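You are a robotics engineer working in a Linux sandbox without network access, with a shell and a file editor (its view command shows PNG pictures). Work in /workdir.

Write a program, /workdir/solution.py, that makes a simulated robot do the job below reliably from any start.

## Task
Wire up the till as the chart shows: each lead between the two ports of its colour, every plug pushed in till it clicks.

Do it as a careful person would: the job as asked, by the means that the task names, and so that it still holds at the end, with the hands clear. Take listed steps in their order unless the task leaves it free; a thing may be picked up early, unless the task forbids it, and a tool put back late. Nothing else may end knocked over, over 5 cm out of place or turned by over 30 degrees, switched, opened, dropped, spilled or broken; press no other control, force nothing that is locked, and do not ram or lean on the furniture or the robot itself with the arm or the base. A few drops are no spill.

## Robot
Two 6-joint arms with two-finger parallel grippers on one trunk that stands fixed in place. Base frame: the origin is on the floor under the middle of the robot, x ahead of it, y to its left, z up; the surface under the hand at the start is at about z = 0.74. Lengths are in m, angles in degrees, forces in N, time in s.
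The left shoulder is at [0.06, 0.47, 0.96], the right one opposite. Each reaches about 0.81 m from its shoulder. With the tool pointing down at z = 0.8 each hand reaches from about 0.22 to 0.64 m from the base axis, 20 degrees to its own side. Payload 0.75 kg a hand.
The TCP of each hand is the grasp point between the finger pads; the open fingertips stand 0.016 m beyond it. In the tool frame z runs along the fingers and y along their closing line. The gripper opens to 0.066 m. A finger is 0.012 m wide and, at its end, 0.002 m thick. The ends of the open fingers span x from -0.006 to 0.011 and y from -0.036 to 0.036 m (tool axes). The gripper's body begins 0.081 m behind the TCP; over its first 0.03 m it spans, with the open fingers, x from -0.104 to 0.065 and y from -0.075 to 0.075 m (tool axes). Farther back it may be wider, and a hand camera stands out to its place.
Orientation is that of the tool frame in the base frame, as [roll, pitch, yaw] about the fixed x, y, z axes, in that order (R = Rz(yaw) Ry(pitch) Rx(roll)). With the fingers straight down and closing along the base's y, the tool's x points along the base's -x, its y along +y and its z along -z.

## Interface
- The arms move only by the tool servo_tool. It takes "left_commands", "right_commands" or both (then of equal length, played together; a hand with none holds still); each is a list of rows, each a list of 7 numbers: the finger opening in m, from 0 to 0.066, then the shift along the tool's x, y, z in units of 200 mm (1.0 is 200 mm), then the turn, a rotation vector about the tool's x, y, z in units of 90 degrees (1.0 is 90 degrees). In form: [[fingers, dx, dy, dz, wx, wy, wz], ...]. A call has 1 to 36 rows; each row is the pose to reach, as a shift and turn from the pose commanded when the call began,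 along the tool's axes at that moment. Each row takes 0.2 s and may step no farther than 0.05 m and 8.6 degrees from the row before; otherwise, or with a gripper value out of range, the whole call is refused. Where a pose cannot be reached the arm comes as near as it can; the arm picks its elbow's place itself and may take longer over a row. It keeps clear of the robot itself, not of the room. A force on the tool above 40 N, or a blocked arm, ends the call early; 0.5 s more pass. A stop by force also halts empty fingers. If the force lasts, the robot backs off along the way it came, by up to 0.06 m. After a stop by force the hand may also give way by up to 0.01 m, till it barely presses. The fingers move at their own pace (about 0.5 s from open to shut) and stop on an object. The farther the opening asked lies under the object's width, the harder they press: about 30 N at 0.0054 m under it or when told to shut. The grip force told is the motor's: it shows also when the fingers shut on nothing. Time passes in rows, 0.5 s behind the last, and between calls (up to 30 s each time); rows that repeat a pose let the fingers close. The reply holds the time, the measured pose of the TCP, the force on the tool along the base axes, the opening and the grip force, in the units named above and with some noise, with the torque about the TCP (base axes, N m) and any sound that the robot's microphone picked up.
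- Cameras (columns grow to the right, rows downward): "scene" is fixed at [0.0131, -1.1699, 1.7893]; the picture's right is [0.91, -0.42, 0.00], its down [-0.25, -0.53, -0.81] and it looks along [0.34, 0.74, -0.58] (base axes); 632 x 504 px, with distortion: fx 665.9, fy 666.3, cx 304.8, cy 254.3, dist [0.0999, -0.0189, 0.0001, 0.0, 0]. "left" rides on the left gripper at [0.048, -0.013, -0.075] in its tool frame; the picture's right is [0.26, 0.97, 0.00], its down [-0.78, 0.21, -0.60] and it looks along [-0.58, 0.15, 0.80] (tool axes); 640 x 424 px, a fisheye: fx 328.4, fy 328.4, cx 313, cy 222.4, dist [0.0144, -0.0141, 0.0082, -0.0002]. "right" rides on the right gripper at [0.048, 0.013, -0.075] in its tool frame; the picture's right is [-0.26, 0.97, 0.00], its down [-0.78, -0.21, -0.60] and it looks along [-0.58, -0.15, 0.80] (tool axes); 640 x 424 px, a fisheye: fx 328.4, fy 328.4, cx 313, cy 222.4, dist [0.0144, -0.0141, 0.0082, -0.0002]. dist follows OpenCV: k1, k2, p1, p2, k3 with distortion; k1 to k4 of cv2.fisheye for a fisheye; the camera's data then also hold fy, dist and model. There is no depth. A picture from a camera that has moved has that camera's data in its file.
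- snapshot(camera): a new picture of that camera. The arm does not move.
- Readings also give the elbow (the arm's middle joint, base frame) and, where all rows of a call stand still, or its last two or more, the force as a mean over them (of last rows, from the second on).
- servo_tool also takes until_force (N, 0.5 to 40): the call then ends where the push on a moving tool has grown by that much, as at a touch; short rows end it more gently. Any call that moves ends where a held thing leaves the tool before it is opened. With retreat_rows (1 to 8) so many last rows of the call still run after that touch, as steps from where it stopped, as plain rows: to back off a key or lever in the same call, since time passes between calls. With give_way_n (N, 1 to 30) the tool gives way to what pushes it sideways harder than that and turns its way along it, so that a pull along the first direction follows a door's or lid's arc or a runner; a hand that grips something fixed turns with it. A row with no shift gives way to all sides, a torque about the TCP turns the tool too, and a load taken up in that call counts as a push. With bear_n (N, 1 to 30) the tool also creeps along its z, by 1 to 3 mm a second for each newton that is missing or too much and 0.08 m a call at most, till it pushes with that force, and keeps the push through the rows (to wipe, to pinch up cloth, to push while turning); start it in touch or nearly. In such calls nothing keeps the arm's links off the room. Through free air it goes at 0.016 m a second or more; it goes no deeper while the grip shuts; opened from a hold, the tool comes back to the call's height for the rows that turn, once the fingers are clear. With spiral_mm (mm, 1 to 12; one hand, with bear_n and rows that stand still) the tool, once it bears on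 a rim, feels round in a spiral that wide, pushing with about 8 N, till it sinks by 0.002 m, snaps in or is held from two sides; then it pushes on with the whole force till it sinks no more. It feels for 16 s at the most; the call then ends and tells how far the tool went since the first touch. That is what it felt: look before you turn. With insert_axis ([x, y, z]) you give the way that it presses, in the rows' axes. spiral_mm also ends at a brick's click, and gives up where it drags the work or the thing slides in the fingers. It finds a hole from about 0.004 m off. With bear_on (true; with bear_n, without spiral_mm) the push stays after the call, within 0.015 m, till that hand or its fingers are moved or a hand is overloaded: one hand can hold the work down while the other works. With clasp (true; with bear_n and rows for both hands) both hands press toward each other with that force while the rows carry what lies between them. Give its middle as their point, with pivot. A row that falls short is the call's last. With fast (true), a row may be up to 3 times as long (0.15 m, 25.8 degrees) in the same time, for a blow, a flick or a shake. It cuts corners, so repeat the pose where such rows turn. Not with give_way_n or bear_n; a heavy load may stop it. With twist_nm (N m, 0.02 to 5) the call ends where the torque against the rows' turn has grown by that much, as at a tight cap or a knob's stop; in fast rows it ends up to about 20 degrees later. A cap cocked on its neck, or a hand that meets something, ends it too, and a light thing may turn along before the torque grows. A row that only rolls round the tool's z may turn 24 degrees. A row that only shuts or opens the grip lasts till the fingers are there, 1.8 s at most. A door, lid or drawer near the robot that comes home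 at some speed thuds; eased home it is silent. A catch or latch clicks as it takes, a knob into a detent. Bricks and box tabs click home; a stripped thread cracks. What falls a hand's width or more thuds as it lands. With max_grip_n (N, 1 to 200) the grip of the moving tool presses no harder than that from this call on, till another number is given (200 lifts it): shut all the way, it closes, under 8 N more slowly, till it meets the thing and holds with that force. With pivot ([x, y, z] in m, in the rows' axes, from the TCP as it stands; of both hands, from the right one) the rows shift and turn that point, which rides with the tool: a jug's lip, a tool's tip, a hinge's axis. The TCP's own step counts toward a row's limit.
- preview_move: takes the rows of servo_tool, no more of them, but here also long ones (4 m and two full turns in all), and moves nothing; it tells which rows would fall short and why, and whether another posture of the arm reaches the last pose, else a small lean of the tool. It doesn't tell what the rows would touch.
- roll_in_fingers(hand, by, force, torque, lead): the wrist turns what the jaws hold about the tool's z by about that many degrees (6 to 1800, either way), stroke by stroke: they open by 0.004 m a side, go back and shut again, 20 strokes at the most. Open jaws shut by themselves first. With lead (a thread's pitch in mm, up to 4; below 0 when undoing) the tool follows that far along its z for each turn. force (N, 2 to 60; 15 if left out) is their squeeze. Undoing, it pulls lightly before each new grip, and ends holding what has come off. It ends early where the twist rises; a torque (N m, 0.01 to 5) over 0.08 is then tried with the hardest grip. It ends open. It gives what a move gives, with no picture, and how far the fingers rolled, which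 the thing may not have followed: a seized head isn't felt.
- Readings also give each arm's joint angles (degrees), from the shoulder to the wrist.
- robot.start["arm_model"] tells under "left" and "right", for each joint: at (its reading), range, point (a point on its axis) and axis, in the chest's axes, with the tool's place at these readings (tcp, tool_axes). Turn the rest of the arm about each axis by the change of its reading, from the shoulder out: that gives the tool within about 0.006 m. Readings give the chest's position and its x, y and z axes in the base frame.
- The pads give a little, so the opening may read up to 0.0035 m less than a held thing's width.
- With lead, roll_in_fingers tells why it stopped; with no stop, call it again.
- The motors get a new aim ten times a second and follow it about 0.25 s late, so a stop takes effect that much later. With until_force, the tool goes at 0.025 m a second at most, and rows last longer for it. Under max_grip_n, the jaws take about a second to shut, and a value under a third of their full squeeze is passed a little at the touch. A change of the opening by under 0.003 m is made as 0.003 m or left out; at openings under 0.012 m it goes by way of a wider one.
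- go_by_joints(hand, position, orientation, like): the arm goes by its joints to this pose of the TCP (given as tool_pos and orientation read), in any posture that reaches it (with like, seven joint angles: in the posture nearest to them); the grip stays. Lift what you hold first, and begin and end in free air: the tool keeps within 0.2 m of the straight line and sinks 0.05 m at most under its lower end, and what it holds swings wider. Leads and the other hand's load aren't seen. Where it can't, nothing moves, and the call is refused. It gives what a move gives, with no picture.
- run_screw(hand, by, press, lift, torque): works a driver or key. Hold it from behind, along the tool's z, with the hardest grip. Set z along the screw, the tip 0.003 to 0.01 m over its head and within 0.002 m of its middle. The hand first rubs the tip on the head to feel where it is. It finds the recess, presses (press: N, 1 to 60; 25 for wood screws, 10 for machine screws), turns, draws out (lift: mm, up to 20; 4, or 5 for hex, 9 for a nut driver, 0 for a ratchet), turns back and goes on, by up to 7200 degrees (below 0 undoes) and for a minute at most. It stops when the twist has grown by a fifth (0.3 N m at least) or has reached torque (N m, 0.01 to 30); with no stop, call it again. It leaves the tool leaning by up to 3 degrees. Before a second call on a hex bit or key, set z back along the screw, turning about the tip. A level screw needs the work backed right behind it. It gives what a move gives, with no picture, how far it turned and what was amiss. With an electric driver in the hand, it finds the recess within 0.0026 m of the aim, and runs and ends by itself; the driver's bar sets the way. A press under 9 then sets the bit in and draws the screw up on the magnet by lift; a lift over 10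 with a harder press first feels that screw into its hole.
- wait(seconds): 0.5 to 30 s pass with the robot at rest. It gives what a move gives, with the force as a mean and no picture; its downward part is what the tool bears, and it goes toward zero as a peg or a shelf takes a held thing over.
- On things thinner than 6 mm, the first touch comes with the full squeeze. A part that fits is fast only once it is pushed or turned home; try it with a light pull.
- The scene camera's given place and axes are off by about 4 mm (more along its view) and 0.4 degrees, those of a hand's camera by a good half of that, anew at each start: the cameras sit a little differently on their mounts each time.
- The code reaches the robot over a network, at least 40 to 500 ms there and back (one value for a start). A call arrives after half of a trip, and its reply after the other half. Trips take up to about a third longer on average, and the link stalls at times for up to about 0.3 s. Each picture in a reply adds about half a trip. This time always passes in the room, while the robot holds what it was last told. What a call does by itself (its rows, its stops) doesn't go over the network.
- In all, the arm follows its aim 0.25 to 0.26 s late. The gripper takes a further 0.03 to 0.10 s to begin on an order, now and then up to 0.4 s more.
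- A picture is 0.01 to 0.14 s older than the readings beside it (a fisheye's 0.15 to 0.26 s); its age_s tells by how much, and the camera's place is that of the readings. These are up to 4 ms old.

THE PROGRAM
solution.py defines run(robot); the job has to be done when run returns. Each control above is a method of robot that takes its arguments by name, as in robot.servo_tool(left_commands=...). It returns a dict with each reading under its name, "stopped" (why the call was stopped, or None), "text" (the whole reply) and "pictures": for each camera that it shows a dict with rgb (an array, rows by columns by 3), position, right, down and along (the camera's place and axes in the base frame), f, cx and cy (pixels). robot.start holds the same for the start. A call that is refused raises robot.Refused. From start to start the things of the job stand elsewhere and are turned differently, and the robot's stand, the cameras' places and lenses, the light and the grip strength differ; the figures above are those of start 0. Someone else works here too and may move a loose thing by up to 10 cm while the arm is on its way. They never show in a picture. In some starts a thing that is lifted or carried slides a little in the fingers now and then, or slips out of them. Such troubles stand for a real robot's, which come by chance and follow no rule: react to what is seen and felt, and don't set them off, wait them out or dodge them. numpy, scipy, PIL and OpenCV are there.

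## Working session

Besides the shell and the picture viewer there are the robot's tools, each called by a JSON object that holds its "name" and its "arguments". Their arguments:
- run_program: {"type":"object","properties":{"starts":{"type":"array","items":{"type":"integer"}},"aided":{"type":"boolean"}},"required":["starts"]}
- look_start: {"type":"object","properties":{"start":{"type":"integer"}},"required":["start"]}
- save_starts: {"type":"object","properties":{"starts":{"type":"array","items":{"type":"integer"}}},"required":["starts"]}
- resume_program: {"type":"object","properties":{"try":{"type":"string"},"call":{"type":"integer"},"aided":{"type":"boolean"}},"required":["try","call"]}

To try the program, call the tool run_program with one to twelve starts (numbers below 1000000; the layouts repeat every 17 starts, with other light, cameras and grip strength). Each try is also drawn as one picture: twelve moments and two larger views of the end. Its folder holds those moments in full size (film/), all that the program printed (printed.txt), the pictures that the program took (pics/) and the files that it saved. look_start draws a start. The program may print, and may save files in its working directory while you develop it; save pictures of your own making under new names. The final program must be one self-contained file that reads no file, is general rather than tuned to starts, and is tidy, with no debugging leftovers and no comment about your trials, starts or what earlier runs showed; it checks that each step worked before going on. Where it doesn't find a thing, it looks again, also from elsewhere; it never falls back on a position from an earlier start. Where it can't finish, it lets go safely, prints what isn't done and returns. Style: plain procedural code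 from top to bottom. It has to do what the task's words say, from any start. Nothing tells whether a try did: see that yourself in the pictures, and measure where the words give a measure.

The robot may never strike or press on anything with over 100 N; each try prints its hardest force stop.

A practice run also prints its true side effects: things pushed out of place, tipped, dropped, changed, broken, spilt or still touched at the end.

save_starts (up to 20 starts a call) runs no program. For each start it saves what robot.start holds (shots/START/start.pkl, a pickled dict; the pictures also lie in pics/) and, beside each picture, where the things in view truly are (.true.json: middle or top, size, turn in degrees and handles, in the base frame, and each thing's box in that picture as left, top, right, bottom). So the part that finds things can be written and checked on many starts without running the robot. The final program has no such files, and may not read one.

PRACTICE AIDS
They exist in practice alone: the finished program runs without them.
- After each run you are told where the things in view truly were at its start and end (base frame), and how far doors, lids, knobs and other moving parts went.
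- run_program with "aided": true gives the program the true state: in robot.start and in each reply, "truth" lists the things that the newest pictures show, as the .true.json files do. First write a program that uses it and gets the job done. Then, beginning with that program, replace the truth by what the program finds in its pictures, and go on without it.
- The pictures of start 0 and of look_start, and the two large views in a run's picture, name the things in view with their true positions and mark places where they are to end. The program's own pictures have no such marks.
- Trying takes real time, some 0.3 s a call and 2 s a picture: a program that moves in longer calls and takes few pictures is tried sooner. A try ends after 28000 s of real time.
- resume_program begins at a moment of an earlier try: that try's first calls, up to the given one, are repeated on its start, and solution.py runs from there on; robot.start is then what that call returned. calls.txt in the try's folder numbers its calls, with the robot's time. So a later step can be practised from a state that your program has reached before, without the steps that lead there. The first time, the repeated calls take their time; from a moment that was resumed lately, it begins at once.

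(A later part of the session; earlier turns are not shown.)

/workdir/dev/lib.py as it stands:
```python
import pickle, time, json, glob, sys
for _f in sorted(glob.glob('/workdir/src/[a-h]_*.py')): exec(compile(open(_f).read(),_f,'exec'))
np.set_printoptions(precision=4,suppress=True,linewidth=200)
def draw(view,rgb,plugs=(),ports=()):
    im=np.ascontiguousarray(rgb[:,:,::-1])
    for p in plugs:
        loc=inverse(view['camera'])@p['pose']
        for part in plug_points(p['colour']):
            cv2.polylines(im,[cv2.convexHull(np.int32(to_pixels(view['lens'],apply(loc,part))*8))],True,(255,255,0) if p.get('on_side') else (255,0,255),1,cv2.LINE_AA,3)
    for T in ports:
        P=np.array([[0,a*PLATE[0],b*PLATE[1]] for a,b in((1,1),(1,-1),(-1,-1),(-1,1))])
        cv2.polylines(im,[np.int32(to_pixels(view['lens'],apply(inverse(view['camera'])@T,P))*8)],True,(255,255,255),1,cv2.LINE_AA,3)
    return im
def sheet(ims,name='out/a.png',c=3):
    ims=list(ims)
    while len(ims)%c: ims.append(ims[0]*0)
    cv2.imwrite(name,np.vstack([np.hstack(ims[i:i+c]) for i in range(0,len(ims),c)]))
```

```bash
cd /workdir && cat src/c_motion.py src/d_world.py src/e_plan.py
```

```text
# ---------------------------------------------------------------- moving

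def tool_turn(yaw, tilt, lean=0.0):
    """The fingers point down and by the tilt toward the heading; the camera looks that way from behind them."""
    return rot_z(yaw) @ rot_x(lean) @ rot_y(np.pi - tilt)


def backed(pose, distance):
    return pose @ frame((0, 0, -distance))


def joint_room(q):
    """By how many degrees the joints stay within their working range; below zero they do not."""
    return min((q / RAD - JOINT_RANGE[0]).min(), (JOINT_RANGE[1] - q / RAD).min())


def between(a, b, step, turn):
    """Poses along the straight way from a to b, b included."""
    way = frame_twist(inverse(a) @ b)
    count = int(max(1, np.ceil(np.linalg.norm(way[:3]) / step), np.ceil(np.linalg.norm(way[3:]) / turn)))
    return [a @ twist_frame(way * k / count) for k in range(1, count + 1)]


def swing(a, b):
    """Readings along the way on which every joint turns evenly."""
    count = int(np.ceil(abs((b - a) * [1.3, 1.3, 1, 0.8, 0.8, 0.7]).max() / (4 * RAD))) + 1
    return [a + (b - a) * k / count for k in range(1, count + 1)]


def listen(reply):
    HEARD.append(str(reply.get("heard", "")))
    return reply


def trailing(arm, q):
    """By how much the joints read beyond their aims at this posture; the shoulder's share grows with the reach."""
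    reach = arm["upper"] * np.sin(q[1] + arm["crank"]) + arm["fore"] * np.sin(q[1] + q[2])
    return np.where(arm["way"] > 0, *LAG) * [1, reach / 0.43, 1, 1, 1, 1]


def send(robot, hand, aims, **options):
    """Gives the motors these aims one after the other, in as many rows and calls as that takes."""
    arm = ARM[hand]
    aims = [pose for a, b in zip([arm["aim"]] + aims, aims) for pose in between(a, b, 0.047, 8 * RAD)]
    for first in range(0, len(aims), 36):
        part = aims[first:first + 36]
        ways = [frame_twist(inverse(arm["aim"]) @ aim) for aim in part]
        rows = [[float(v) for v in (arm["opening"], *way[:3] / 0.2, *way[3:] / (np.pi / 2))] for way in ways]
        reply = listen(robot.servo_tool(**{hand + "_commands": rows}, **options))
        arm["joints"], arm["width"] = joints_for(hand, read_pose(reply, hand)), reply[hand + "_gripper_width"]
        arm["force"] = np.array(reply.get(hand + "_mean force", reply[hand + "_ft_force"]))
        if "the measured one" in reply["text"]:
            arm["aim"] = read_pose(reply, hand)
        elif reply["stopped"] or "out of reach" in reply["text"]:
            arm["aim"] = pose_for(hand, arm["joints"] - trailing(arm, arm["joints"]))
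        else:
            arm["aim"] = part[-1]
            continue
        raise RuntimeError(f"the {hand} arm was held up")


def follow(robot, hand, path):
    """Takes the joints through these readings. Each joint trails its aim by its friction, so the aim runs ahead."""
    arm = ARM[hand]
    aim, last, turned, aims = joints_for(hand, arm["aim"]), arm["joints"], arm["joints"], []
    for q in path:
        moves = abs(q - last) > 0.03 * RAD
        turned = np.where(moves & (np.sign(q - last) != arm["way"]), last, turned)
        arm["way"] = np.where(moves, np.sign(q - last), arm["way"])
        aim = np.where(moves, q - trailing(arm, q), aim)
        last = np.where(moves, q, last)
        aims.append(pose_for(hand, aim))
    send(robot, hand, aims + aims[-1:] * 2)
    # A joint that has just slid some way tells where its aim really is.
    slid = (arm["joints"] - turned) * arm["way"] > 0.3 * RAD
    arm["aim"] = pose_for(hand, np.where(slid, arm["joints"] - trailing(arm, arm["joints"]), aim))


def go_straight(robot, hand, *poses, step=0.02):
    stops = [true_tool(hand), *poses]
    follow(robot, hand, [readings_for(hand, pose) for a, b in zip(stops, stops[1:]) for pose in between(a, b, step, 6 * RAD)])


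def step_aim(robot, hand, step):
    send(robot, hand, [pose_for(hand, joints_for(hand, ARM[hand]["aim"]) + step)] * 3)


def nudge(robot, hand, pose):
    """A small step: the aim moves by what is missing, and through most of the play of a joint that has to turn back."""
    arm = ARM[hand]
    step = readings_for(hand, pose) - arm["joints"]
    back = (step * arm["way"] < 0) & (abs(step) > np.array([0.08, 0.1, 0.12, 0.6, 0.4, 0.6]) * RAD)
    arm["way"] = np.where(back, -arm["way"], arm["way"])
    step_aim(robot, hand, step + 0.7 * back * arm["way"] * (LAG[1] - LAG[0]))


def ease_off(robot, hand):
    """Takes the push off the tool without moving it."""
    arm = ARM[hand]
    send(robot, hand, [pose_for(hand, arm["joints"] - trailing(arm, arm["joints"]))] * 2)


def set_fingers(robot, hand, opening):
    ARM[hand]["opening"] = opening
    send(robot, hand, [ARM[hand]["aim"]] * 5)


def look(robot, hand):
    return make_view(hand, listen(robot.snapshot(camera=hand))["pictures"][hand])


# ---------------------------------------------------------------- what stands where

def port_pose(port):
    return FACES[port["device"]] @ frame((0, port["offset"], 0))


def note_port(port, pose):
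    FACES[port["device"]] = frame(pose[:3, 3], rot_z(heading(pose))) @ frame((0, -port["offset"], 0))


def empty_ports(colour):
    return [port for port in PORTS if port["colour"] == colour and not port["wired"]]


def seated(port):
    """The pose of a plug that is home in this port."""
    return port_pose(port) @ frame((-BODY[port["colour"]][0], 0, 0))


def plug_box(colour, pose):
    length = BODY[colour][0] + (TIP[colour] + BOOT[0]) / 2
    return pose @ frame(((TIP[colour] - BOOT[0]) / 2, 0, 0)), (length, *BODY[colour][1:])


def device_boxes():
    return [(face @ frame(((front + back) / 2, 0, top - 0.2 - PORT_Z)), ((back - front) / 2, half, 0.2))
            for name, face in FACES.items() for front, back, half, top in DEVICES[name]["boxes"]]


def obstacles(loose=()):
    """The boxes to keep clear of: the deck, the devices, the plugs in them and these loose plugs."""
    boxes = [(frame((DECK[0] - 0.5, 0, DECK[1] - 0.02)), (0.5, 1.0, 0.02))] + device_boxes()
    boxes += [plug_box(port["colour"], seated(port)) for port in PORTS if port["wired"]]
    return boxes + [plug_box(plug["colour"], plug["pose"]) for plug in loose]


def clearance(points, boxes):
    into = np.array([inverse(pose) for pose, _ in boxes])
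    local = points @ into[:, :3, :3].transpose(0, 2, 1) + into[:, None, :3, 3]
    return box_distance(local, np.array([half for _, half in boxes])[:, None], 0).min()


def hand_points(opening):
    """Points on the outside of the gripper in the tool's frame; the first eight are the corners of the fingertips."""
    fingers = [(x, side * (opening / 2 + y), 0.016 - t) for t in (0, 0.008, 0.016, 0.03, 0.045, 0.06, 0.075)
               for x in (-0.002 - 0.2 * t, 0.008 + 0.32 * t) for y in (0, 0.002 + 0.37 * t) for side in (-1, 1)]
    wide = max(0.064, opening / 2 + 0.042)
    body = [(x, y * wide, z) for z in (-0.081, -0.12) for y in (-1, -0.5, 0, 0.5, 1) for x in (-0.035, 0, 0.035)]
    ends = [(x, y, z) for z in (-0.081, -0.12) for y in (-0.035, 0, 0.035) for x in (-0.104, -0.07, 0.065)]
    return np.array(fingers + body + ends)


def cords_at(points):
    cells = np.round((points[..., :2] - GRID[0, 0, :2]) / CELL).astype(int).clip(0, np.array(CORDS.shape) - 1)
    return CORDS[cells[..., 0], cells[..., 1]]


def on_open_table(view, plug):
    """False for what only seems to lie on the table: a spot inside a device, or one behind a plug that is home."""
    eye, place = view["camera"][:3, 3], plug["pose"][:3, 3]
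    homes = [seated(port)[:3, 3] for port in PORTS if port["wired"] and port["colour"] == plug["colour"]]
    return (clearance(place[None], obstacles()[:1] + device_boxes()) > 0
            and all(np.linalg.norm(np.cross(home - eye, unit(place - eye))) > 0.012 for home in homes))


def is_gone(view, plug):
    """Whether a near view shows bare table where the plug was."""
    shape = plug_look(view, plug["colour"], plug["pose"])[2]
    bare = view["wood"] & ~view["mask"][plug["colour"]]
    return gap(plug["pose"], view["camera"]) < 0.31 and shape.sum() > 50 and bare[shape].mean() > 0.8


def take_in(view):
    """Brings the loose plugs and the map of the cords up to date. Gives the plugs that the view shows."""
    shown, bodies = [], np.zeros(view["wood"].shape, bool)
    for colour in COLOURS:
        seen = [plug for plug in find_plugs(view, colour) if on_open_table(view, plug)]
        seen.sort(key=lambda plug: -plug["merit"])
        known = [plug for plug in LOOSE[colour] if not is_gone(view, plug)]
        LOOSE[colour] = []
        for plug in [plug for plug in seen if gap(plug["pose"], view["camera"]) < 0.31] + known + seen:
            apart = all(gap(plug["pose"], other["pose"]) > 0.013 for other in LOOSE[colour])
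            if apart and len(LOOSE[colour]) < len(empty_ports(colour)):
                LOOSE[colour].append(plug)
        for plug in LOOSE[colour]:
            bodies |= ndimage.binary_dilation(plug_look(view, colour, plug["pose"])[2], iterations=4)
        shown += seen
    local = apply(inverse(view["camera"]), GRID)
    pixels, near = to_pixels(view["lens"], local), np.linalg.norm(local, axis=-1) < 0.31
    CORDS[near & (sample(view["wood"] | bodies, pixels) > 0.5)] = 0
    for number, colour in enumerate(COLOURS, 1):
        CORDS[near & (sample(view["mask"][colour] & ~bodies, pixels) > 0.5)] = number
    return shown


def place_devices(marks, views):
    """Sets the devices' faces from the ports among the landmarks. False if they do not add up to the chart."""
    places = {}
    for colour in COLOURS:
        found = sorted((mark for mark in marks if mark["kind"] == ("port", colour)), key=lambda mark: -len(mark["sights"]))
        found = [mark_place(mark) for mark in found]
        pair = found[:1] + [place for place in found if np.linalg.norm(place - found[0]) > 0.04][:1]
        if len(pair) < 2:
            return False
        for port, place in zip(empty_ports(colour), sorted(pair, key=lambda place: -place[1])):
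            places[port["device"], colour] = place
    for name, device in DEVICES.items():
        spots = np.array([places[name, colour] for colour in device["ports"]])
        offsets = np.array(list(device["ports"].values()))
        if len(spots) > 1:
            yaw = np.arctan2(spots[-1, 0] - spots[0, 0], spots[0, 1] - spots[-1, 1])
        else:
            poses = [(gap(pose, view["camera"]), pose) for view in views for pose in find_ports(view, *device["ports"])
                     if np.linalg.norm(pose[:3, 3] - spots[0]) < 0.03]
            yaw = np.average([heading(pose) for _, pose in poses], weights=[far ** -4 for far, _ in poses]) if poses else 0.0
        middles = spots - offsets[:, None] * rot_z(yaw)[:, 1]
        if np.ptp(middles, axis=0).max() > 0.012:
            return False
        FACES[name] = frame([*middles.mean(axis=0)[:2], PORT_Z], rot_z(yaw))
    return True


# ---------------------------------------------------------------- routes

def post(hand, x, y, z, yaw, tilt):
    """A pose given for the left hand in metres and degrees, mirrored for the right one."""
    return frame((x, y * SIDE[hand], z), tool_turn(yaw * SIDE[hand] * RAD, tilt * RAD))


def route_margin(hand, path):
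    """How far (m) the gripper stays off things along these readings."""
    points, boxes = hand_points(max(ARM[hand]["opening"], ARM[hand]["width"])), obstacles()
    points = np.vstack([points, PAD + [[-0.028, 0, 0.012], [0.025, 0, 0]]]) if ARM[hand]["opening"] == 0 else points
    places = [apply(true_tool(hand, q), points) for q in path]
    return min(min(clearance(place, boxes), place[:, 2].min() - TABLE_Z - 0.02) for place in places)


def travel(robot, hand, goal):
    """Goes through free air by the lowest route that keeps clear of things."""
    arm, here = ARM[hand], true_tool(hand)
    last = readings_for(hand, goal)
    enough = min(0.025, route_margin(hand, [arm["joints"]]), route_margin(hand, [last])) - 0.003
    routes = []
    for inward, up in ((0, 0), (0, 0.025), (0.4, 0.025), (0, 0.06), (0.6, 0.06), (1, 0.11), (1, 0.17)):
        vias = [shifted(pose, (inward * (0.31 - pose[0, 3]), 0, np.clip(0.82 + up - pose[2, 3], 0, up))) for pose in (here, goal)]
        stops = [arm["joints"]] + [readings_for(hand, via) for via in vias if up] + [last]
        path = [q for a, b in zip(stops, stops[1:]) for q in swing(a, b)]
        routes.append((route_margin(hand, path), path))
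        if routes[-1][0] >= enough and all(joint_room(q) > -3 for q in stops[1:]):
            break
    else:
        margin, path = max(routes, key=lambda route: route[0])
        if margin < min(0, enough):
            raise RuntimeError(f"the {hand} arm has no free route")
    follow(robot, hand, path)


def take_turn(robot, hand):
    """Parks the other arm, so that this one has the table to itself."""
    other = HANDS[1 - HANDS.index(hand)]
    parked = post(other, 0.28, 0.46, 1.0, 0, 0)
    if gap(true_tool(other), parked) > 0.05:
        travel(robot, other, parked)


# ---------------------------------------------------------------- choosing grips and places

def tool_at_port(port, held, depth, off=(0.0, 0.0)):
    """The tool's pose with the held plug's tip this deep in the port; below zero it is before the face."""
    colour = port["colour"]
    return port_pose(port) @ frame((depth - BODY[colour][0] - TIP[colour], *off)) @ inverse(held)


def port_room(hand, port, held):
    """The joints' room in degrees while the held plug goes into the port; below zero it cannot be done."""
    home = tool_at_port(port, held, TIP[port["colour"]])
    if clearance(apply(home, hand_points(0.03)), obstacles()) < 0.003:
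        return -1.0
    return min(joint_room(readings_for(hand, tool_at_port(port, held, depth))) for depth in (-0.05, 0.025))


def held_as_planned(tilt):
    return inverse(frame(-tool_turn(0, tilt * RAD) @ PAD - [0.004, 0, 0], tool_turn(0, tilt * RAD)))


def grip_opening(plug, grip):
    width = 2 * BOOT[1] if grip["along"] < -0.015 else 2 * BODY[plug["colour"]][2 if plug["on_side"] else 1]
    return width + grip["spare"]


def grasp_pose(plug, grip):
    """The tool's pose with the fingers on either side of the plug and their tips at the table."""
    yaw = heading(plug["pose"]) + np.pi * grip["reverse"]
    turn = tool_turn(yaw, grip["tilt"] * RAD, grip["lean"] * RAD)
    pose = frame(apply(plug["pose"], np.array([grip["along"], 0, 0])) - turn @ PAD, turn)
    under = plug["pose"][2, 3] - BODY[plug["colour"]][1 if plug["on_side"] else 2]
    floor = np.clip(under, TABLE_Z - 0.003, TABLE_Z + 0.001)
    up = rot_z(yaw) @ rot_x(grip["lean"] * RAD)[:, 2]
    return shifted(pose, up / up[2] * (floor - apply(pose, hand_points(grip_opening(plug, grip))[:8])[:, 2].min()))


def grip_trouble(plug, grip):
    """What speaks against a grip where the plug lies: little room for the joints, or things under the fingers."""
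    pose, opening = grasp_pose(plug, grip), grip_opening(plug, grip)
    room = min(joint_room(readings_for(grip["hand"], backed(pose, back))) for back in (0, 0.07))
    if room < 0:
        return np.inf
    points = np.vstack([apply(backed(pose, back), hand_points(opening)) for back in (0, 0.03)])
    fixed = clearance(points, obstacles())
    if fixed < 0.004 or apply(pose, hand_points(opening)[56:])[:, 2].min() < TABLE_Z + 0.008:
        return np.inf
    others = [plug_box(p["colour"], p["pose"]) for plugs in LOOSE.values() for p in plugs if gap(p["pose"], plug["pose"]) > 0.008]
    loose = clearance(points, others) if others else 1.0
    across = np.linspace((opening - grip["spare"]) / 2 + 0.001, opening / 2 + 0.003, 5)
    swept = np.array([(x, side * y, 0.014) for x in np.linspace(-0.006, 0.012, 8) for y in across for side in (-1, 1)])
    cords = np.mean(cords_at(apply(pose, swept)) > 0)
    return (0.12 * max(0, 8 - room) + 150 * max(0, 0.01 - fixed) + 1200 * max(0, 0.003 - loose)
            + min(6, 50 * cords) + sum(2.5 * likeness(plug, grip, *miss) for miss in MISSES))


def likeness(plug, grip, missed_pose, missed_grip):
    """How much a grip resembles one that has failed."""
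    if gap(plug["pose"], missed_pose) > 0.02:
        return 0.0
    return np.mean([grip[key] == missed_grip[key] for key in ("hand", "tilt", "lean", "reverse", "along")]) ** 3


def port_cost(plug, port):
    """A lead stays uncrossed if its left plug goes to its left port."""
    ports = empty_ports(plug["colour"])
    others = [p for p in LOOSE[plug["colour"]] if gap(p["pose"], plug["pose"]) > 0.008]
    if len(ports) < 2 or not others:
        return 0.0
    is_left = rot_z(heading(plug["pose"]))[:, 1] @ (plug["pose"] - others[0]["pose"])[:3, 3] > 0
    return 0.0 if is_left == (port is ports[0]) else 1.0


def choose_grip(plug, hands=HANDS):
    """The best grip for a plug: one that takes it straight to a port, or else one to lay it somewhere better."""
    grips = []
    for hand in hands:
        for tilt in (25, 20, 30, 15, 35, 10, 40, 45, 0, -10, -20):
            ways = [(port_cost(plug, port) + 0.12 * max(0, 8 - room), port) for port in empty_ports(plug["colour"])
                    for room in [port_room(hand, port, held_as_planned(tilt))] if room > 0 and tilt >= 10 and not plug["on_side"]]
            way_cost, port = min(ways, key=lambda way: way[0], default=(0, None))
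            for lean, reverse, along, spare in itertools.product((0, 10, -10, 20, -20, 30, -30, 38, -38), (False, True),
                                                                 (-0.004, -0.009, 0.003, 0.009, -0.022), (0.014, 0.008)):
                direct = port is not None and abs(lean) <= 20 and not reverse and abs(along + 0.003) < 0.007
                cost = way_cost + 0.02 * abs(tilt - 25) if direct else 3.5 + 0.02 * abs(tilt - (0 if plug["on_side"] else 15))
                cost += 0.07 * abs(lean) + 0.5 * reverse + 70 * abs(along + 0.004) + 0.5 * ((spare < 0.01) != (abs(lean) > 15))
                grips.append({"hand": hand, "tilt": tilt, "lean": lean, "reverse": reverse, "along": along, "spare": spare,
                              "port": port if direct else None, "cost": cost})
    best = None
    for grip in sorted(grips, key=lambda grip: grip["cost"]):
        if best and grip["cost"] >= best["cost"]:
            break
        grip["cost"] += grip_trouble(plug, grip)
        if grip["cost"] < (best["cost"] if best else np.inf):
            best = grip
    return best


def tool_at_rest(colour, held, spot, roll):
    """The tool's pose with the held plug at a spot (x, y, heading), rolled, and it or the gripper just on the table."""
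    pose = frame([spot[0], spot[1], TABLE_Z], rot_z(spot[2]) @ rot_x(roll)) @ inverse(held)
    hand = apply(pose, hand_points(0.02))[:, 2]
    lowest = min(hand[:56].min(), hand[56:].min() - 0.008, apply(pose @ held, plug_points(colour)[0])[:, 2].min())
    return shifted(pose, (0, 0, TABLE_Z + 0.0005 - lowest))


def choose_rest(hand, colour, held, on_side, port):
    """Where to lay the held plug so that a hand can take it to a port: the tool's pose there."""
    ports = [port] if port else empty_ports(colour)
    takers = [(h, tilt) for p in ports for h in HANDS for tilt in (15, 25, 35) if port_room(h, p, held_as_planned(tilt)) > 3]
    others = [p for plugs in LOOSE.values() for p in plugs]
    boxes, here = obstacles(others), true_tool(hand) @ held
    anchors = [port_pose(p) for p in PORTS if p["colour"] == colour and p["wired"]]
    own = COLOURS.index(colour) + 1
    space = ndimage.distance_transform_edt((CORDS == 0) | (CORDS == own) & (len(anchors) > 0)) * CELL
    spots = []
    for x, y, yaw in itertools.product(np.arange(0.27, 0.48, 0.02), np.arange(-0.4, 0.36, 0.02), np.arange(-60, 61, 20) * RAD):
        plug = lying_plug(colour, x, y, yaw, False)
        axis = apply(plug, np.array([[a, 0, 0] for a in (-0.04, -0.02, 0, 0.02)]))
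        cells = np.round((axis[:, :2] - GRID[0, 0, :2]) / CELL).astype(int)
        cost = 100 * max(0, 0.035 - space[cells[:, 0], cells[:, 1]].min()) + 4 * gap(plug, here) + 15 * max(0, 0.32 - x)
        cost += 0.5 * np.arccos(np.clip(plug[:3, 0] @ here[:3, 0], -1, 1)) + sum(30 * max(0, gap(plug, a) - 0.25) for a in anchors)
        spots.append((cost, (x, y, yaw), plug, axis))
    best = (np.inf, None)
    for cost, spot, plug, axis in sorted(spots, key=lambda s: s[0]):
        if cost >= best[0]:
            break
        cost += 80 * max(0, 0.045 - clearance(axis, boxes)) + 60 * max(0, 0.07 - clearance(axis, device_boxes()))
        if cost >= best[0]:
            continue
        rooms = [min(joint_room(readings_for(h, plug @ frame(turn=rot_z(swerve)) @ inverse(held_as_planned(tilt))))
                     for swerve in (-0.6, 0.6)) for h, tilt in takers]
        cost += 0.3 * np.clip(12 - max(rooms, default=0), 0, 20)
        for roll in (48 * RAD, -48 * RAD) if on_side else (0.0,):
            pose = tool_at_rest(colour, held, spot, roll + on_side * np.sign(here[2, 1]) * np.pi / 2)
            room = min(joint_room(readings_for(hand, p)) for p in (pose, backed(pose, 0.07), shifted(pose, (0, 0, 0.05))))
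            if cost < best[0] and room > 2 and clearance(apply(pose, hand_points(0.035)), boxes) > 0.008:
                best = (cost, pose)
    return best[1]
```

```bash
cd /workdir && cat src/f_act.py src/g_main.py; cat dev/build.sh dev/rec.py dev/trace.py dev/e7.py dev/full.py
```

```text
# ---------------------------------------------------------------- looking for things

def view_from(robot, hand, place):
    take_turn(robot, hand)
    travel(robot, hand, post(hand, *place))
    return look(robot, hand)


def survey(robot):
    """Looks over the table with both hands' cameras, learns the arms' errors and finds the devices and the plugs."""
    views = []
    for places in (POSTS[:6], POSTS[6:]):
        views += [view_from(robot, hand, place) for hand in HANDS[::-1] for place in places]
        marks = calibrate(views)
        if place_devices(marks, views):
            for view in views:
                take_in(view)
            return
    raise RuntimeError("the eight ports were not all found")


def search(robot, colour):
    """Looks from one post after another, near the colour's cord first, till one of its loose plugs shows."""
    cord = GRID[CORDS == COLOURS.index(colour) + 1]
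    middle = np.median(cord, axis=0) if len(cord) else np.zeros(3)
    for hand, place in sorted(itertools.product(HANDS, POSTS), key=lambda p: gap(post(p[0], *p[1]), frame(middle))):
        take_in(view_from(robot, hand, place))
        if LOOSE[colour]:
            return
    raise RuntimeError(f"no loose {colour} plug was found")


def forget(plug):
    LOOSE[plug["colour"]] = [p for p in LOOSE[plug["colour"]] if gap(p["pose"], plug["pose"]) > 0.013]


def sight(robot, hand, plug):
    """The plug as a new picture shows it."""
    view, colour = look(robot, hand), plug["colour"]
    seen = [p for p in take_in(view) if p["colour"] == colour and gap(p["pose"], plug["pose"]) < 0.02]
    if seen:
        return min(seen, key=lambda p: gap(p["pose"], plug["pose"]))
    pose, rim = fit(view, colour, plug_rim, plug["pose"], (0.003, 0.003, 0.003, 3, 3, 3), (10, 7, 4, 3, 2, 1.5))
    if rim > 0.045 and plug_look(view, colour, pose)[0] > 0.55:
        return dict(plug, pose=pose)
    forget(plug)
    raise RuntimeError(f"the {colour} plug is not where it was")


def squared(held, on_side):
    """A plug's pose in the tool's frame as shut fingers leave it: in the middle, with its sides along the pads."""
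    pitch = np.arctan2(held[2, 0], -held[0, 0])
    return frame(held[:3, 3] * [1, 0, 1], tool_turn(0, pitch).T @ rot_x(on_side * np.pi / 2))


def check_load(view):
    """Measures how the held plug sits in the fingers. False if the picture does not show that clearly."""
    arm = ARM[view["hand"]]
    load, tool, fits = arm["load"], true_tool(view["hand"], view["joints"]), []
    spread = np.array([0.003, 0.002, 0.003, 0.5, 5, 0.5])[[0, 2, 1, 3, 5, 4] if load["on_side"] else range(6)]
    for pitch, x, z in itertools.product((0, -12, 12, -25, 25, -40, 40), (0, -0.004, 0.004), (0, 0.004, -0.004)):
        slid = frame(PAD + [x, 0, z], rot_y(pitch * RAD)) @ frame(-PAD) @ squared(load["pose"], load["on_side"])
        pose, rim = fit(view, load["colour"], plug_rim, tool @ slid, spread)
        body, boot, _ = plug_look(view, load["colour"], pose)
        fits.append((rim + 0.03 * body + 0.02 * boot, pose))
        if fits[0][0] > 0.095:
            break
    merit, pose = max(fits, key=lambda f: f[0])
    if merit > 0.075:
        load["pose"] = inverse(tool) @ pose
    return merit > 0.075


def check_port(view, port):
    """Measures where the port is. False if the picture does not show it near its place."""
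    fits = []
    for x, y in itertools.product((0, 0.006, -0.006), (0, 0.004, -0.004, 0.008, -0.008)):
        guess = port_pose(port) @ frame((x, y, 0))
        fits.append(fit(view, port["colour"], plate_rim, guess, (0.005, 0.005, 0.002, 0.3, 0.3, 2)))
        if fits[0][1] > 0.08:
            break
    pose, rim = max(fits, key=lambda f: f[1])
    if rim > 0.05:
        note_port(port, pose)
    return rim > 0.05


# ---------------------------------------------------------------- handling a plug

def pick(robot, plug, grip):
    """Takes the plug off the table; the arm's load then tells how it is held."""
    hand, colour = grip["hand"], plug["colour"]
    arm = ARM[hand]
    take_turn(robot, hand)
    arm["opening"] = grip_opening(plug, grip)
    travel(robot, hand, backed(grasp_pose(plug, grip), 0.07))
    MISSES.append((plug["pose"], grip))
    plug = sight(robot, hand, plug)
    MISSES.pop()
    grip = choose_grip(plug, [hand])
    if grip is None:
        raise RuntimeError(f"the {hand} hand cannot take the {colour} plug")
    MISSES.append((plug["pose"], grip))
    arm["opening"] = grip_opening(plug, grip)
    if abs(frame_twist(inverse(true_tool(hand)) @ backed(grasp_pose(plug, grip), 0.07)) / np.repeat([0.015, 0.2], 3)).max() > 1:
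        travel(robot, hand, backed(grasp_pose(plug, grip), 0.07))
    go_straight(robot, hand, backed(grasp_pose(plug, grip), 0.022))
    plug = sight(robot, hand, plug)
    pose = grasp_pose(plug, grip)
    go_straight(robot, hand, backed(pose, 0.012), backed(pose, 0.004), step=0.006)
    for _ in range(3):
        nudge(robot, hand, pose)
        if abs(apply(inverse(pose), true_tool(hand)[:3, 3]) / [0.002, 0.0015, 0.001]).max() < 1:
            break
    set_fingers(robot, hand, 0.0)
    flat, edgewise = (abs(arm["width"] + 0.001 - 2 * half) < 0.0018 for half in BODY[colour][1:])
    by_boot = grip["along"] < -0.015 and 0.004 < arm["width"] < 0.011
    if not (flat or edgewise or by_boot):
        let_go(robot, hand, max(arm["width"] + 0.008, grip_opening(plug, grip)))
        raise RuntimeError(f"the fingers did not shut on the {colour} plug alone")
    MISSES.pop()
    forget(plug)
    on_side = plug["on_side"] if by_boot else not flat
    arm["load"] = {"colour": colour, "on_side": on_side, "port": grip["port"], "firm": not by_boot,
                   "pose": squared(inverse(true_tool(hand)) @ plug["pose"], on_side)}
    go_straight(robot, hand, shifted(true_tool(hand), (0, 0, 0.055)))
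    arm["load"]["firm"] &= check_load(look(robot, hand))


def let_go(robot, hand, opening):
    """Opens the fingers, draws them back and looks at what they have left."""
    ease_off(robot, hand)
    ARM[hand]["load"] = None
    set_fingers(robot, hand, opening)
    go_straight(robot, hand, backed(true_tool(hand), 0.065))
    view = look(robot, hand)
    take_in(view)
    return view


def lay_down(robot, hand):
    """Lays the held plug flat on the table, where it is easy to take to its port."""
    arm = ARM[hand]
    load = arm["load"]
    rest = choose_rest(hand, load["colour"], load["pose"], load["on_side"], load["port"])
    if rest is None:
        raise RuntimeError(f"there is no place to lay the {load['colour']} plug")
    travel(robot, hand, shifted(rest, (0, 0, 0.045)))
    go_straight(robot, hand, shifted(rest, (0, 0, 0.003)), step=0.012)
    nudge(robot, hand, rest)
    let_go(robot, hand, max(arm["width"], 2 * BODY[load["colour"]][1]) + 0.012)


def ports_in_reach(hand):
    """The empty ports that the held plug can go into, held as it is; the one it is meant for comes first."""
    load = ARM[hand]["load"]
    if not load["firm"] or load["on_side"] or load["pose"][0, 0] > -0.55 or load["pose"][2, 0] < 0.05:
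        return []
    ports = [port for port in empty_ports(load["colour"]) if port_room(hand, port, load["pose"]) > -1]
    return sorted(ports, key=lambda port: port is not load["port"])


def tip_in_port(hand, port):
    """Where the held plug's tip is in the port's frame."""
    plug = inverse(port_pose(port)) @ true_tool(hand) @ ARM[hand]["load"]["pose"]
    return plug[:3, 3] + plug[:3, 0] * (BODY[port["colour"]][0] + TIP[port["colour"]])


def line_up(robot, hand, port, off):
    """Brings the plug up before the port, measuring both anew on the way. False if it has to be taken anew."""
    load = ARM[hand]["load"]
    travel(robot, hand, tool_at_port(port, load["pose"], -0.062, off + [0, 0.008]))
    for depth, above in ((-0.042, 0.004), (-0.026, 0.002)):
        go_straight(robot, hand, tool_at_port(port, load["pose"], depth, off + [0, above]), step=0.008)
        view = look(robot, hand)
        load["firm"] = check_load(view)
        if not any(other is port for other in ports_in_reach(hand)):
            return False
        if not check_port(view, port):
            raise RuntimeError(f"the {port['colour']} port of the {port['device']} is not where it was")
    return True


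def creep(robot, hand, port, shift, push=np.zeros(3)):
    """Moves the aim by a shift and by a change of the tip's push, both along the port's axes.
    The shoulder and the elbow have much play, so the shift never turns them back."""
    arm, axes = ARM[hand], port_pose(port)[:3, :3]
    step = readings_for(hand, shifted(true_tool(hand), axes @ shift)) - arm["joints"]
    back = step * arm["way"] < 0
    step[1:3] *= ~back[1:3]
    if back[0] and abs(step[0]) > 0.05 * RAD:
        arm["way"][0] *= -1
        step[0] += 0.6 * arm["way"][0] * (LAG[1, 0] - LAG[0, 0])
    tip = apply(arm["load"]["pose"], np.array([BODY[port["colour"]][0] + TIP[port["colour"]], 0, 0]))
    step_aim(robot, hand, step + (axes @ push) @ jacobian(hand, tip) / STIFFNESS)


def push_home(robot, hand, port, off):
    """Creeps along the port's axis: by sight up to the port, and then so that the plug bears no load across it."""
    arm, axes = ARM[hand], port_pose(port)[:3, :3]
    free = [arm["force"]]
    HEARD.clear()
    while len(free) < 15 and (tip := tip_in_port(hand, port))[0] < -0.0025:
        creep(robot, hand, port, [np.clip(-0.4 * tip[0], 0.002, 0.004), *0.6 * (off - tip[1:])])
        free.append(arm["force"])
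    free, touched = np.median(free[-4:], axis=0), False
    for _ in range(45):
        tip, push = tip_in_port(hand, port), (free - arm["force"]) @ axes
        if (push[0] > 8 and tip[0] < 0.004) or push[0] > 22 or tip[0] > TIP[port["colour"]] + 0.01:
            return False
        touched = touched or push[0] > 2 or tip[0] > 0.003
        if touched:
            creep(robot, hand, port, [0.0012, 0, 0], push * [0, -0.9, -0.9])
        else:
            creep(robot, hand, port, [0.0012, *0.4 * (off - tip[1:])])
        if any("snap" in sound for sound in HEARD):
            return True
    return False


def follow_device(hand, port):
    """A device that has slid before the plug is where the plug's front now is."""
    beyond = tip_in_port(hand, port)[0] - TIP[port["colour"]]
    note_port(port, port_pose(port) @ frame((max(beyond, 0), 0, 0)))


def plug_in(robot, hand, port):
    """Puts the held plug into the port, or backs away with it if that fails."""
    arm = ARM[hand]
    for _ in range(4):
        off = np.array(AIM_OFFSETS[port["tries"] % len(AIM_OFFSETS)])
        if not line_up(robot, hand, port, off):
            return
        port["tries"] += 1
        clicked = push_home(robot, hand, port, off)
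        ease_off(robot, hand)
        follow_device(hand, port)
        if clicked:
            port["wired"] = True
            let_go(robot, hand, arm["width"] + 0.011)
            return
        go_straight(robot, hand, shifted(true_tool(hand), -0.035 * port_pose(port)[:3, 0]), step=0.005)


# ---------------------------------------------------------------- the job

def next_plug(robot, rounds):
    """The plug to take next, and the grip for it: easy ones first, and a lead that is begun before the others."""
    open_colours = [colour for colour in COLOURS if empty_ports(colour)]
    ranks = {colour: 2.5 * len(empty_ports(colour)) + 0.5 * ORDER.index(colour) + 2 * max(0, rounds[colour] - 4)
             for colour in open_colours}
    first = min(ranks, key=ranks.get)
    if not LOOSE[first]:
        rounds[first] += 1
        search(robot, first)
    choices = [(ranks[colour] + grip["cost"], plug, grip) for colour in open_colours for plug in LOOSE[colour]
               for grip in [choose_grip(plug)] if grip]
    if not choices:
        LOOSE[first].clear()
        raise RuntimeError("no plug can be taken")
    return min(choices, key=lambda choice: choice[0])[1:]


def empty_hands(robot):
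    """After a mishap: a plug that is still held is laid down, and both hands come up clear of things."""
    for hand, arm in ARM.items():
        if arm["load"] and arm["width"] < 0.003:
            arm["load"] = None
        if true_tool(hand)[2, 3] < 0.8:
            ease_off(robot, hand)
            if not arm["load"] and arm["opening"] == 0:
                set_fingers(robot, hand, arm["width"] + 0.012)
            way = -0.03 * (true_tool(hand) @ arm["load"]["pose"])[:3, 0] if arm["load"] else np.zeros(3)
            go_straight(robot, hand, shifted(true_tool(hand), way), backed(shifted(true_tool(hand), way), 0.04))
        if arm["load"]:
            lay_down(robot, hand)
        arm["opening"] = max(arm["opening"], 0.03)


def wire_up(robot):
    rounds = dict.fromkeys(COLOURS, 0)
    for _ in range(40):
        if all(port["wired"] for port in PORTS):
            return
        try:
            empty_hands(robot)
            plug, grip = next_plug(robot, rounds)
            rounds[plug["colour"]] += 1
            pick(robot, plug, grip)
            for port in ports_in_reach(grip["hand"])[:1]:
                plug_in(robot, grip["hand"], port)
        except (RuntimeError, robot.Refused) as trouble:
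            print(f"Trying again: {trouble}.")


def job(robot):
    for hand in HANDS:
        set_up_arm(robot.start, hand)
    try:
        survey(robot)
        wire_up(robot)
    except (RuntimeError, robot.Refused) as trouble:
        print(f"Giving up: {trouble}.")
    try:
        empty_hands(robot)
        for hand in HANDS:
            take_turn(robot, hand)
    except (RuntimeError, robot.Refused) as trouble:
        print(f"The hands could not be cleared: {trouble}.")
    for port in PORTS:
        if not port["wired"]:
            print(f"Not done: the {port['colour']} port of the {port['device']} has no plug.")
#!/bin/bash
# dev/build.sh experiment
cd /workdir; cat src/[a-h]_*.py dev/rec.py dev/trace.py dev/$1.py > solution.py; python -m py_compile solution.py && wc -l solution.py
# ---- development only
import pickle, time, copy, traceback
np.set_printoptions(precision=4,suppress=True,linewidth=200)
LOG=[]
class Rec:
    def __init__(s,robot):
        s.r=robot; s.start=robot.start; s.Refused=robot.Refused; s.n=0
        LOG.append(s.keep('start',{},robot.start))
    def keep(s,name,kw,r):
        d=dict(r); d['pictures']={c:dict(p) for c,p in r.get('pictures',{}).items()}; d['call']=name; d['kw']=kw; d['arm']=copy.deepcopy(ARM); return d
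    def __getattr__(s,name):
        def f(**kw):
            r=getattr(s.r,name)(**kw); s.n+=1; LOG.append(s.keep(name,kw,r)); return r
        return f
def dump(): pickle.dump(LOG,open('log.pkl','wb'))
def extra(r): return [l for l in r['text'].split('\n') if l.split(':')[0] not in r or 'reach' in l or 'heard' in l or 'went' in l or 'stopped' in l]
def show(tag,r,h,ref=None):
    T=true_tool(h); a=ARM[h]
    e='' if ref is None else (frame_twist(inverse(ref)@T)*[1e3,1e3,1e3,1/RAD,1/RAD,1/RAD]).round(1)
    print(f'[{len(LOG)-1}]',tag,h,'t',r['time_s'],(T[:3,3]*1000).round(1),e,'dq',((a['joints']-joints_for(h,a['aim']))/RAD).round(2),'F',r.get(h+'_mean force',r[h+'_ft_force']),'w',r[h+'_gripper_width'],r[h+'_gripper_force'],r['stopped'],extra(r))
def pp(T): return f"{(T[:3,3]*1000).round(1)} {Rotation.from_matrix(T[:3,:3]).as_euler('xyz',degrees=True).round(1)}"
def run(robot):
    try: main(Rec(robot))
    except Exception: traceback.print_exc(file=__import__('sys').stdout)
    dump()
# ---- development only: tracing
def state(): return copy.deepcopy(dict(ARM=ARM,FACES=FACES,PORTS=PORTS,LOOSE=LOOSE,MISSES=MISSES))
_keep=Rec.keep
def _keep2(s,name,kw,r):
    d=_keep(s,name,kw,r); d.pop('arm'); d['state']=state()
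    for p in d['pictures'].values():
        if 'rgb' in p: p['png']=cv2.imencode('.png',np.ascontiguousarray(p.pop('rgb')))[1]
    if name=='snapshot': d['cords']=np.uint8(CORDS)
    if r.get('stopped') or 'reach' in r.get('text','') or r.get('heard'): print(f'   [{len(LOG)}] !! stopped={r.get("stopped")} heard={r.get("heard")}',[l for l in r['text'].split('\n') if 'reach' in l or 'measured one' in l][:2])
    return d
Rec.keep=_keep2
def gs(g): return None if g is None else f"{g['hand']} t{g['tilt']} l{g['lean']} {'REV ' if g['reverse'] else ''}a{g['along']*1000:.0f} s{g['spare']*1000:.0f} -> {g['port'] and g['port']['device']} {g['cost']:.1f}"
def ps(p): return f"{p['colour']}{' SIDE' if p['on_side'] else ''} {pp(p['pose'])}"
def hs(hand):
    l=ARM[hand]['load']
    return None if not l else f"{(l['pose'][:3,3]*1000).round(1)} tilt {np.degrees(np.arctan2(l['pose'][2,0],-l['pose'][0,0])):.1f} side {l['on_side']} firm {l['firm']} w {ARM[hand]['width']}"
def now(): return [d['time_s'] for d in LOG if 'time_s' in d][-1]
def truth(key):
    for d in LOG[::-1]:
        if d['pictures']: return [(t['centre'],t.get('yaw'),t.get('tilt')) for t in d.get('truth',[]) if key in t['name']]
def trace(name,before=None,after=None):
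    f=globals()[name]
    def g(*a,**k):
        if before: print(f'[{len(LOG)-1}] t={now()} {name}',before(*a,**k))
        r=f(*a,**k)
        if after: print(f'[{len(LOG)-1}]    {name} ->',after(r,*a,**k))
        return r
    globals()[name]=g
def errs(): return ' | '.join(f"{h} {(e[:6]/RAD).round(1)} {(e[6:9]*1000).round(1)} {(e[9:12]/RAD).round(2)} {(e[12:15]*1000).round(1)} {(e[15:]/RAD).round(2)}" for h in HANDS for e in [ARM[h]['errors']])
trace('survey',None,lambda r,*a: errs()+'\n'+'\n'.join(f'      {n} {pp(f)}' for n,f in FACES.items())+'\n'+'\n'.join('      '+ps(p) for v in LOOSE.values() for p in v))
trace('search',lambda r,c:c)
trace('pick',lambda r,p,g:ps(p)+' '+gs(g),lambda x,r,p,g:hs(g['hand']))
trace('sight',None,lambda x,r,h,p:f"{ps(x)} rim {x['rim']:.3f} {truth(p['colour']+' plug') or ''}")
trace('grasp_pose') if 0 else None
trace('check_load',None,lambda x,v:f"{x} {hs(v['hand'])}")
trace('check_port',None,lambda x,v,p:f"{x} {pp(port_pose(p))} tip {(tip_in_port(v['hand'],p)*1000).round(1) if ARM[v['hand']]['load'] else ''}")
trace('lay_down',lambda r,h:hs(h),lambda x,r,h:[ps(p) for v in LOOSE.values() for p in v])
trace('plug_in',lambda r,h,p:f"{h} {p['device']} {p['colour']} room {port_room(h,p,ARM[h]['load']['pose']):.0f}",lambda x,r,h,p:p['wired'])
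_push=push_home; _creep=creep
def push_home(robot,hand,port,*a):
    global creep
    rec=[]; ax=port_pose(port)[:3,:3]; F0=[ARM[hand]['force']]; near=[False]
    def n(*a,**k):
        _creep(*a,**k); t=tip_in_port(hand,port)
        if not near[0]: F0.append(ARM[hand]['force'])
        f=(np.median(F0[-4:],axis=0)-ARM[hand]['force'])@ax
        rec.append('%.1f,%.1f,%.1f'%tuple(t*1000)+('(%.0f,%.0f,%.0f)'%tuple(f+0.001) if near[0] else ''))
        near[0]|=t[0]>=-0.0025
    creep=n
    try: r=_push(robot,hand,port,*a)
    finally: creep=_creep; print(f'[{len(LOG)-1}]    PUSH',port['device'],port['colour'],hand,a[0]*1000,' '.join(rec).replace('-0,','0,').replace('-0)','0)'))
    return r
def restore(path,call):
    L=pickle.load(open(path+'/log.pkl','rb')); S=L[call+1]['state']
    ARM.update(S['ARM']); FACES.update(S['FACES']); LOOSE.update(S['LOOSE']); MISSES[:]=S['MISSES']; PORTS[:]=S['PORTS']
    CORDS[:]=[d['cords'] for d in L[:call+2] if 'cords' in d][-1]
def main(robot):
    for hand in HANDS: set_up_arm(robot.start, hand)
    survey(robot)
    for colour,dev,hand in (('green','till','right'),('green','scale','right'),('red','printer','left'),('blue','till','right')):
        port=[p for p in PORTS if p['colour']==colour and p['device']==dev][0]
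        try:
            if not LOOSE[colour]: search(robot,colour)
            plug,grip=min([(p,choose_grip(p,[hand])) for p in LOOSE[colour]],key=lambda c:c[1]['cost'])
            pick(robot,plug,grip); plug_in(robot,hand,port)
            empty_hands(robot)
        except RuntimeError as e:
            print('ERR',e); break
def main(robot): job(robot)
```

```bash
cd /workdir && cat dev/an.py dev/t23.py; ls runs/013_start0; ls runs/013_start0/pics | head -80; ls shots; cat shots/0/pics/000_scene.true.json 2>/dev/null | head -100
```

```text
exec(open('dev/lib.py').read())
def jac(hand,q):
    T=pose_for(hand,q); J=np.zeros((6,6))
    for j in range(6):
        U=pose_for(hand,q+np.eye(6)[j]*1e-5)
        J[:3,j]=(U[:3,3]-T[:3,3])/1e-5; J[3:,j]=Rotation.from_matrix(U[:3,:3]@T[:3,:3].T).as_rotvec()/1e-5
    return J
def table(L):
    ARM.update(L[1]['state']['ARM']); R=[]
    cmd={h:read_pose(L[0],h) for h in HANDS}; last={h:joints_for(h,cmd[h]) for h in HANDS}
    for i,d in enumerate(L):
        if d['call']!='servo_tool': continue
        for h in HANDS:
            if h+'_commands' not in d['kw']: continue
            row=np.array(d['kw'][h+'_commands'][-1]); T=read_pose(d,h); q=joints_for(h,T)
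            mine=d['state']['ARM'][h]['aim']@twist_frame(np.r_[row[1:4]*0.2,row[4:]*np.pi/2])
            cmd[h]=T if 'measured one' in d['text'] else cmd[h]@twist_frame(np.r_[row[1:4]*0.2,row[4:]*np.pi/2])
            W=np.r_[d.get(h+'_mean force',d[h+'_ft_force']),d[h+'_ft_torque']]
            R.append(dict(i=i,h=h,q=q,mv=q-last[h],dq=joints_for(h,mine)-q,dq2=joints_for(h,cmd[h])-q,tau=-jac(h,q).T@W,W=W,n=len(d['kw'][h+'_commands']),T=T)); last[h]=q
    return R
def jw(hand,q):
    f=lambda q: backed(pose_for(hand,q),ARM[hand]['tool'])[:3,3]
    return np.array([(f(q+np.eye(6)[j]*1e-5)-f(q))/1e-5 for j in range(3)]).T
def load(run): return pickle.load(open(glob.glob(f'runs/{run}*/log.pkl')[0],'rb'))
def setstate(S):
    ARM.update(S['ARM']); FACES.clear(); FACES.update(S['FACES']); LOOSE.update(S['LOOSE']); MISSES[:]=S['MISSES']; PORTS[:]=S['PORTS']
def getview(L,i):
    setstate(L[i]['state']); (h,p),=L[i]['pictures'].items(); p=dict(p); p['rgb']=cv2.imdecode(p['png'],1); return make_view(h,p),p['rgb']
def overlay(v,rgb,c,plugs=(),ports=(),box=(60,300,150,470),k=2,edges=True):
    im=cv2.resize(np.ascontiguousarray(np.uint8(np.clip(255*(rgb[box[0]:box[1],box[2]:box[3],::-1]/255.)**0.7,0,255))),None,fx=k,fy=k,interpolation=cv2.INTER_CUBIC)
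    def px(P): return np.int32(((to_pixels(v['lens'],P)-[box[2],box[0]]+0.5)*k-0.5)*8)
    C=inverse(v['camera'])
    if edges:
        for p in px(v['edges'][c][0]): cv2.circle(im,tuple(int(x) for x in p),4,(255,255,255),-1,cv2.LINE_AA,3)
    for T in plugs:
        for part in plug_points(c): cv2.polylines(im,[cv2.convexHull(px(apply(C@T,part)))],True,(255,0,255),1,cv2.LINE_AA,3)
    for T in ports:
        for a,b in (PLATE[:2],HOLE[c][:2]):
            cv2.polylines(im,[px(apply(C@T,np.array([[0,a*s,b*t] for s,t in((1,1),(1,-1),(-1,-1),(-1,1))])))],True,(0,255,255),1,cv2.LINE_AA,3)
    return im
def pp(T): return f"{(T[:3,3]*1000).round(1)} {Rotation.from_matrix(T[:3,:3]).as_euler('xyz',degrees=True).round(1)}"
exec(open('dev/an.py').read())
L=load(sys.argv[1]); ims=[]
for i in map(int,sys.argv[2:]):
    v,rgb=getview(L,i); setstate(L[i+1]['state']); h=v['hand']; ld=ARM[h]['load']; c=ld['colour']; Q=true_tool(h,v['joints'])@ld['pose']
    port=min([p for p in PORTS if p['colour']==c],key=lambda p:gap(port_pose(p),Q))
    ims.append(overlay(v,rgb,c,[Q],[port_pose(port)],box=(90,290,210,420),k=2,edges=False))
    print(i,pp(Q),pp(port_pose(port)),[(t['name'],t['centre'],t.get('yaw'),t.get('tilt')) for t in L[i].get('truth',[]) if (c+' plug' in t['name'] and t['centre'][2]>0.77) or ' lead' not in t['name'] and 'plug' not in t['name']])
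sheet(ims,c=3)
calls.txt
film
film.png
log.pkl
pics
printed.txt
solution.py
000_left.json
000_left.png
000_right.json
000_right.png
000_scene.json
000_scene.png
004_right.json
004_right.png
006_right.json
006_right.png
009_right.json
009_right.png
012_right.json
012_right.png
015_right.json
015_right.png
017_right.json
017_right.png
022_left.json
022_left.png
024_left.json
024_left.png
027_left.json
027_left.png
030_left.json
030_left.png
033_left.json
033_left.png
035_left.json
035_left.png
040_right.json
040_right.png
042_right.json
042_right.png
049_right.json
049_right.png
053_right.json
053_right.png
055_right.json
055_right.png
079_right.json
079_right.png
082_right.json
082_right.png
105_right.json
105_right.png
107_right.json
107_right.png
130_right.json
130_right.png
132_right.json
132_right.png
160_right.json
160_right.png
162_right.json
162_right.png
165_right.json
165_right.png
171_right.json
171_right.png
175_right.json
175_right.png
177_right.json
177_right.png
200_right.json
200_right.png
202_right.json
202_right.png
220_right.json
220_right.png
223_right.json
223_right.png
242_right.json
242_right.png
244_right.json
244_right.png
270_right.json
270_right.png
273_left.json
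273_left.png
0
1
10
11
12
13
14
15
16
2
3
4
5
6
7
8
9
{"time_s": 0.0, "things": [{"name": "yellow lead", "centre": [0.45, 0.235, 0.743], "corners": [[0.412, 0.124, 0.746], [0.458, 0.111, 0.746], [0.481, 0.324, 0.742], [0.43, 0.33, 0.742]], "top_z": 0.747, "box": [208, 231, 248, 276]}, {"name": "yellow plug", "centre": [0.405, 0.101, 0.746], "size": [0.017, 0.013, 0.053], "yaw": 164.0, "tilt": 90, "foot_top_z": [0.74, 0.753], "box": [226, 276, 233, 291]}, {"name": "yellow plug", "centre": [0.451, 0.087, 0.746], "size": [0.017, 0.013, 0.053], "yaw": 164.0, "tilt": 90, "foot_top_z": [0.74, 0.753], "box": [244, 275, 252, 289]}, {"name": "red lead", "centre": [0.376, 0.342, 0.743], "corners": [[0.341, 0.224, 0.746], [0.388, 0.22, 0.746], [0.401, 0.441, 0.742], [0.369, 0.446, 0.742]], "top_z": 0.747, "box": [177, 219, 208, 262]}, {"name": "red plug", "centre": [0.338, 0.202, 0.746], "size": [0.013, 0.013, 0.05], "yaw": 174.0, "tilt": 90, "foot_top_z": [0.74, 0.753], "box": [188, 262, 195, 274]}, {"name": "red plug", "centre": [0.386, 0.197, 0.746], "size": [0.013, 0.013, 0.05], "yaw": 175.0, "tilt": 90, "foot_top_z": [0.74, 0.753], "box": [206, 258, 213, 271]}, {"name": "blue lead", "centre": [0.28, -0.233, 0.743], "corners": [[0.258, -0.331, 0.742], [0.294, -0.335, 0.742], [0.306, -0.113, 0.746], [0.258, -0.112, 0.746]], "top_z": 0.747, "box": [197, 348, 252, 431]}, {"name": "blue plug", "centre": [0.259, -0.089, 0.746], "size": [0.017, 0.013, 0.049], "yaw": -1.0, "tilt": 90, "foot_top_z": [0.74, 0.753], "box": [190, 340, 201, 355]}, {"name": "blue plug", "centre": [0.307, -0.09, 0.746], "size": [0.017, 0.013, 0.049], "yaw": -1.0, "tilt": 90, "foot_top_z": [0.74, 0.753], "box": [211, 334, 221, 350]}, {"name": "green lead", "centre": [0.364, -0.125, 0.743], "corners": [[0.286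, -0.03, 0.746], [0.396, -0.227, 0.742], [0.424, -0.207, 0.742], [0.329, -0.009, 0.746]], "top_z": 0.747, "box": [199, 317, 285, 373]}, {"name": "green plug", "centre": [0.276, -0.01, 0.746], "size": [0.021, 0.013, 0.049], "yaw": 26.0, "tilt": 90, "foot_top_z": [0.74, 0.753], "box": [184, 317, 201, 331]}, {"name": "green plug", "centre": [0.319, 0.011, 0.746], "size": [0.021, 0.013, 0.049], "yaw": 26.0, "tilt": 90, "foot_top_z": [0.74, 0.753], "box": [198, 307, 216, 320]}, {"name": "receipt printer", "centre": [0.582, 0.152, 0.807], "size": [0.16, 0.18, 0.135], "yaw": -90.0, "tilt": 0, "foot_top_z": [0.74, 0.875], "box": [242, 204, 329, 281]}, {"name": "till computer", "centre": [0.619, -0.083, 0.868], "size": [0.24, 0.2, 0.256], "yaw": -90.0, "tilt": 0, "foot_top_z": [0.74, 0.996], "box": [280, 190, 401, 348]}]}
```

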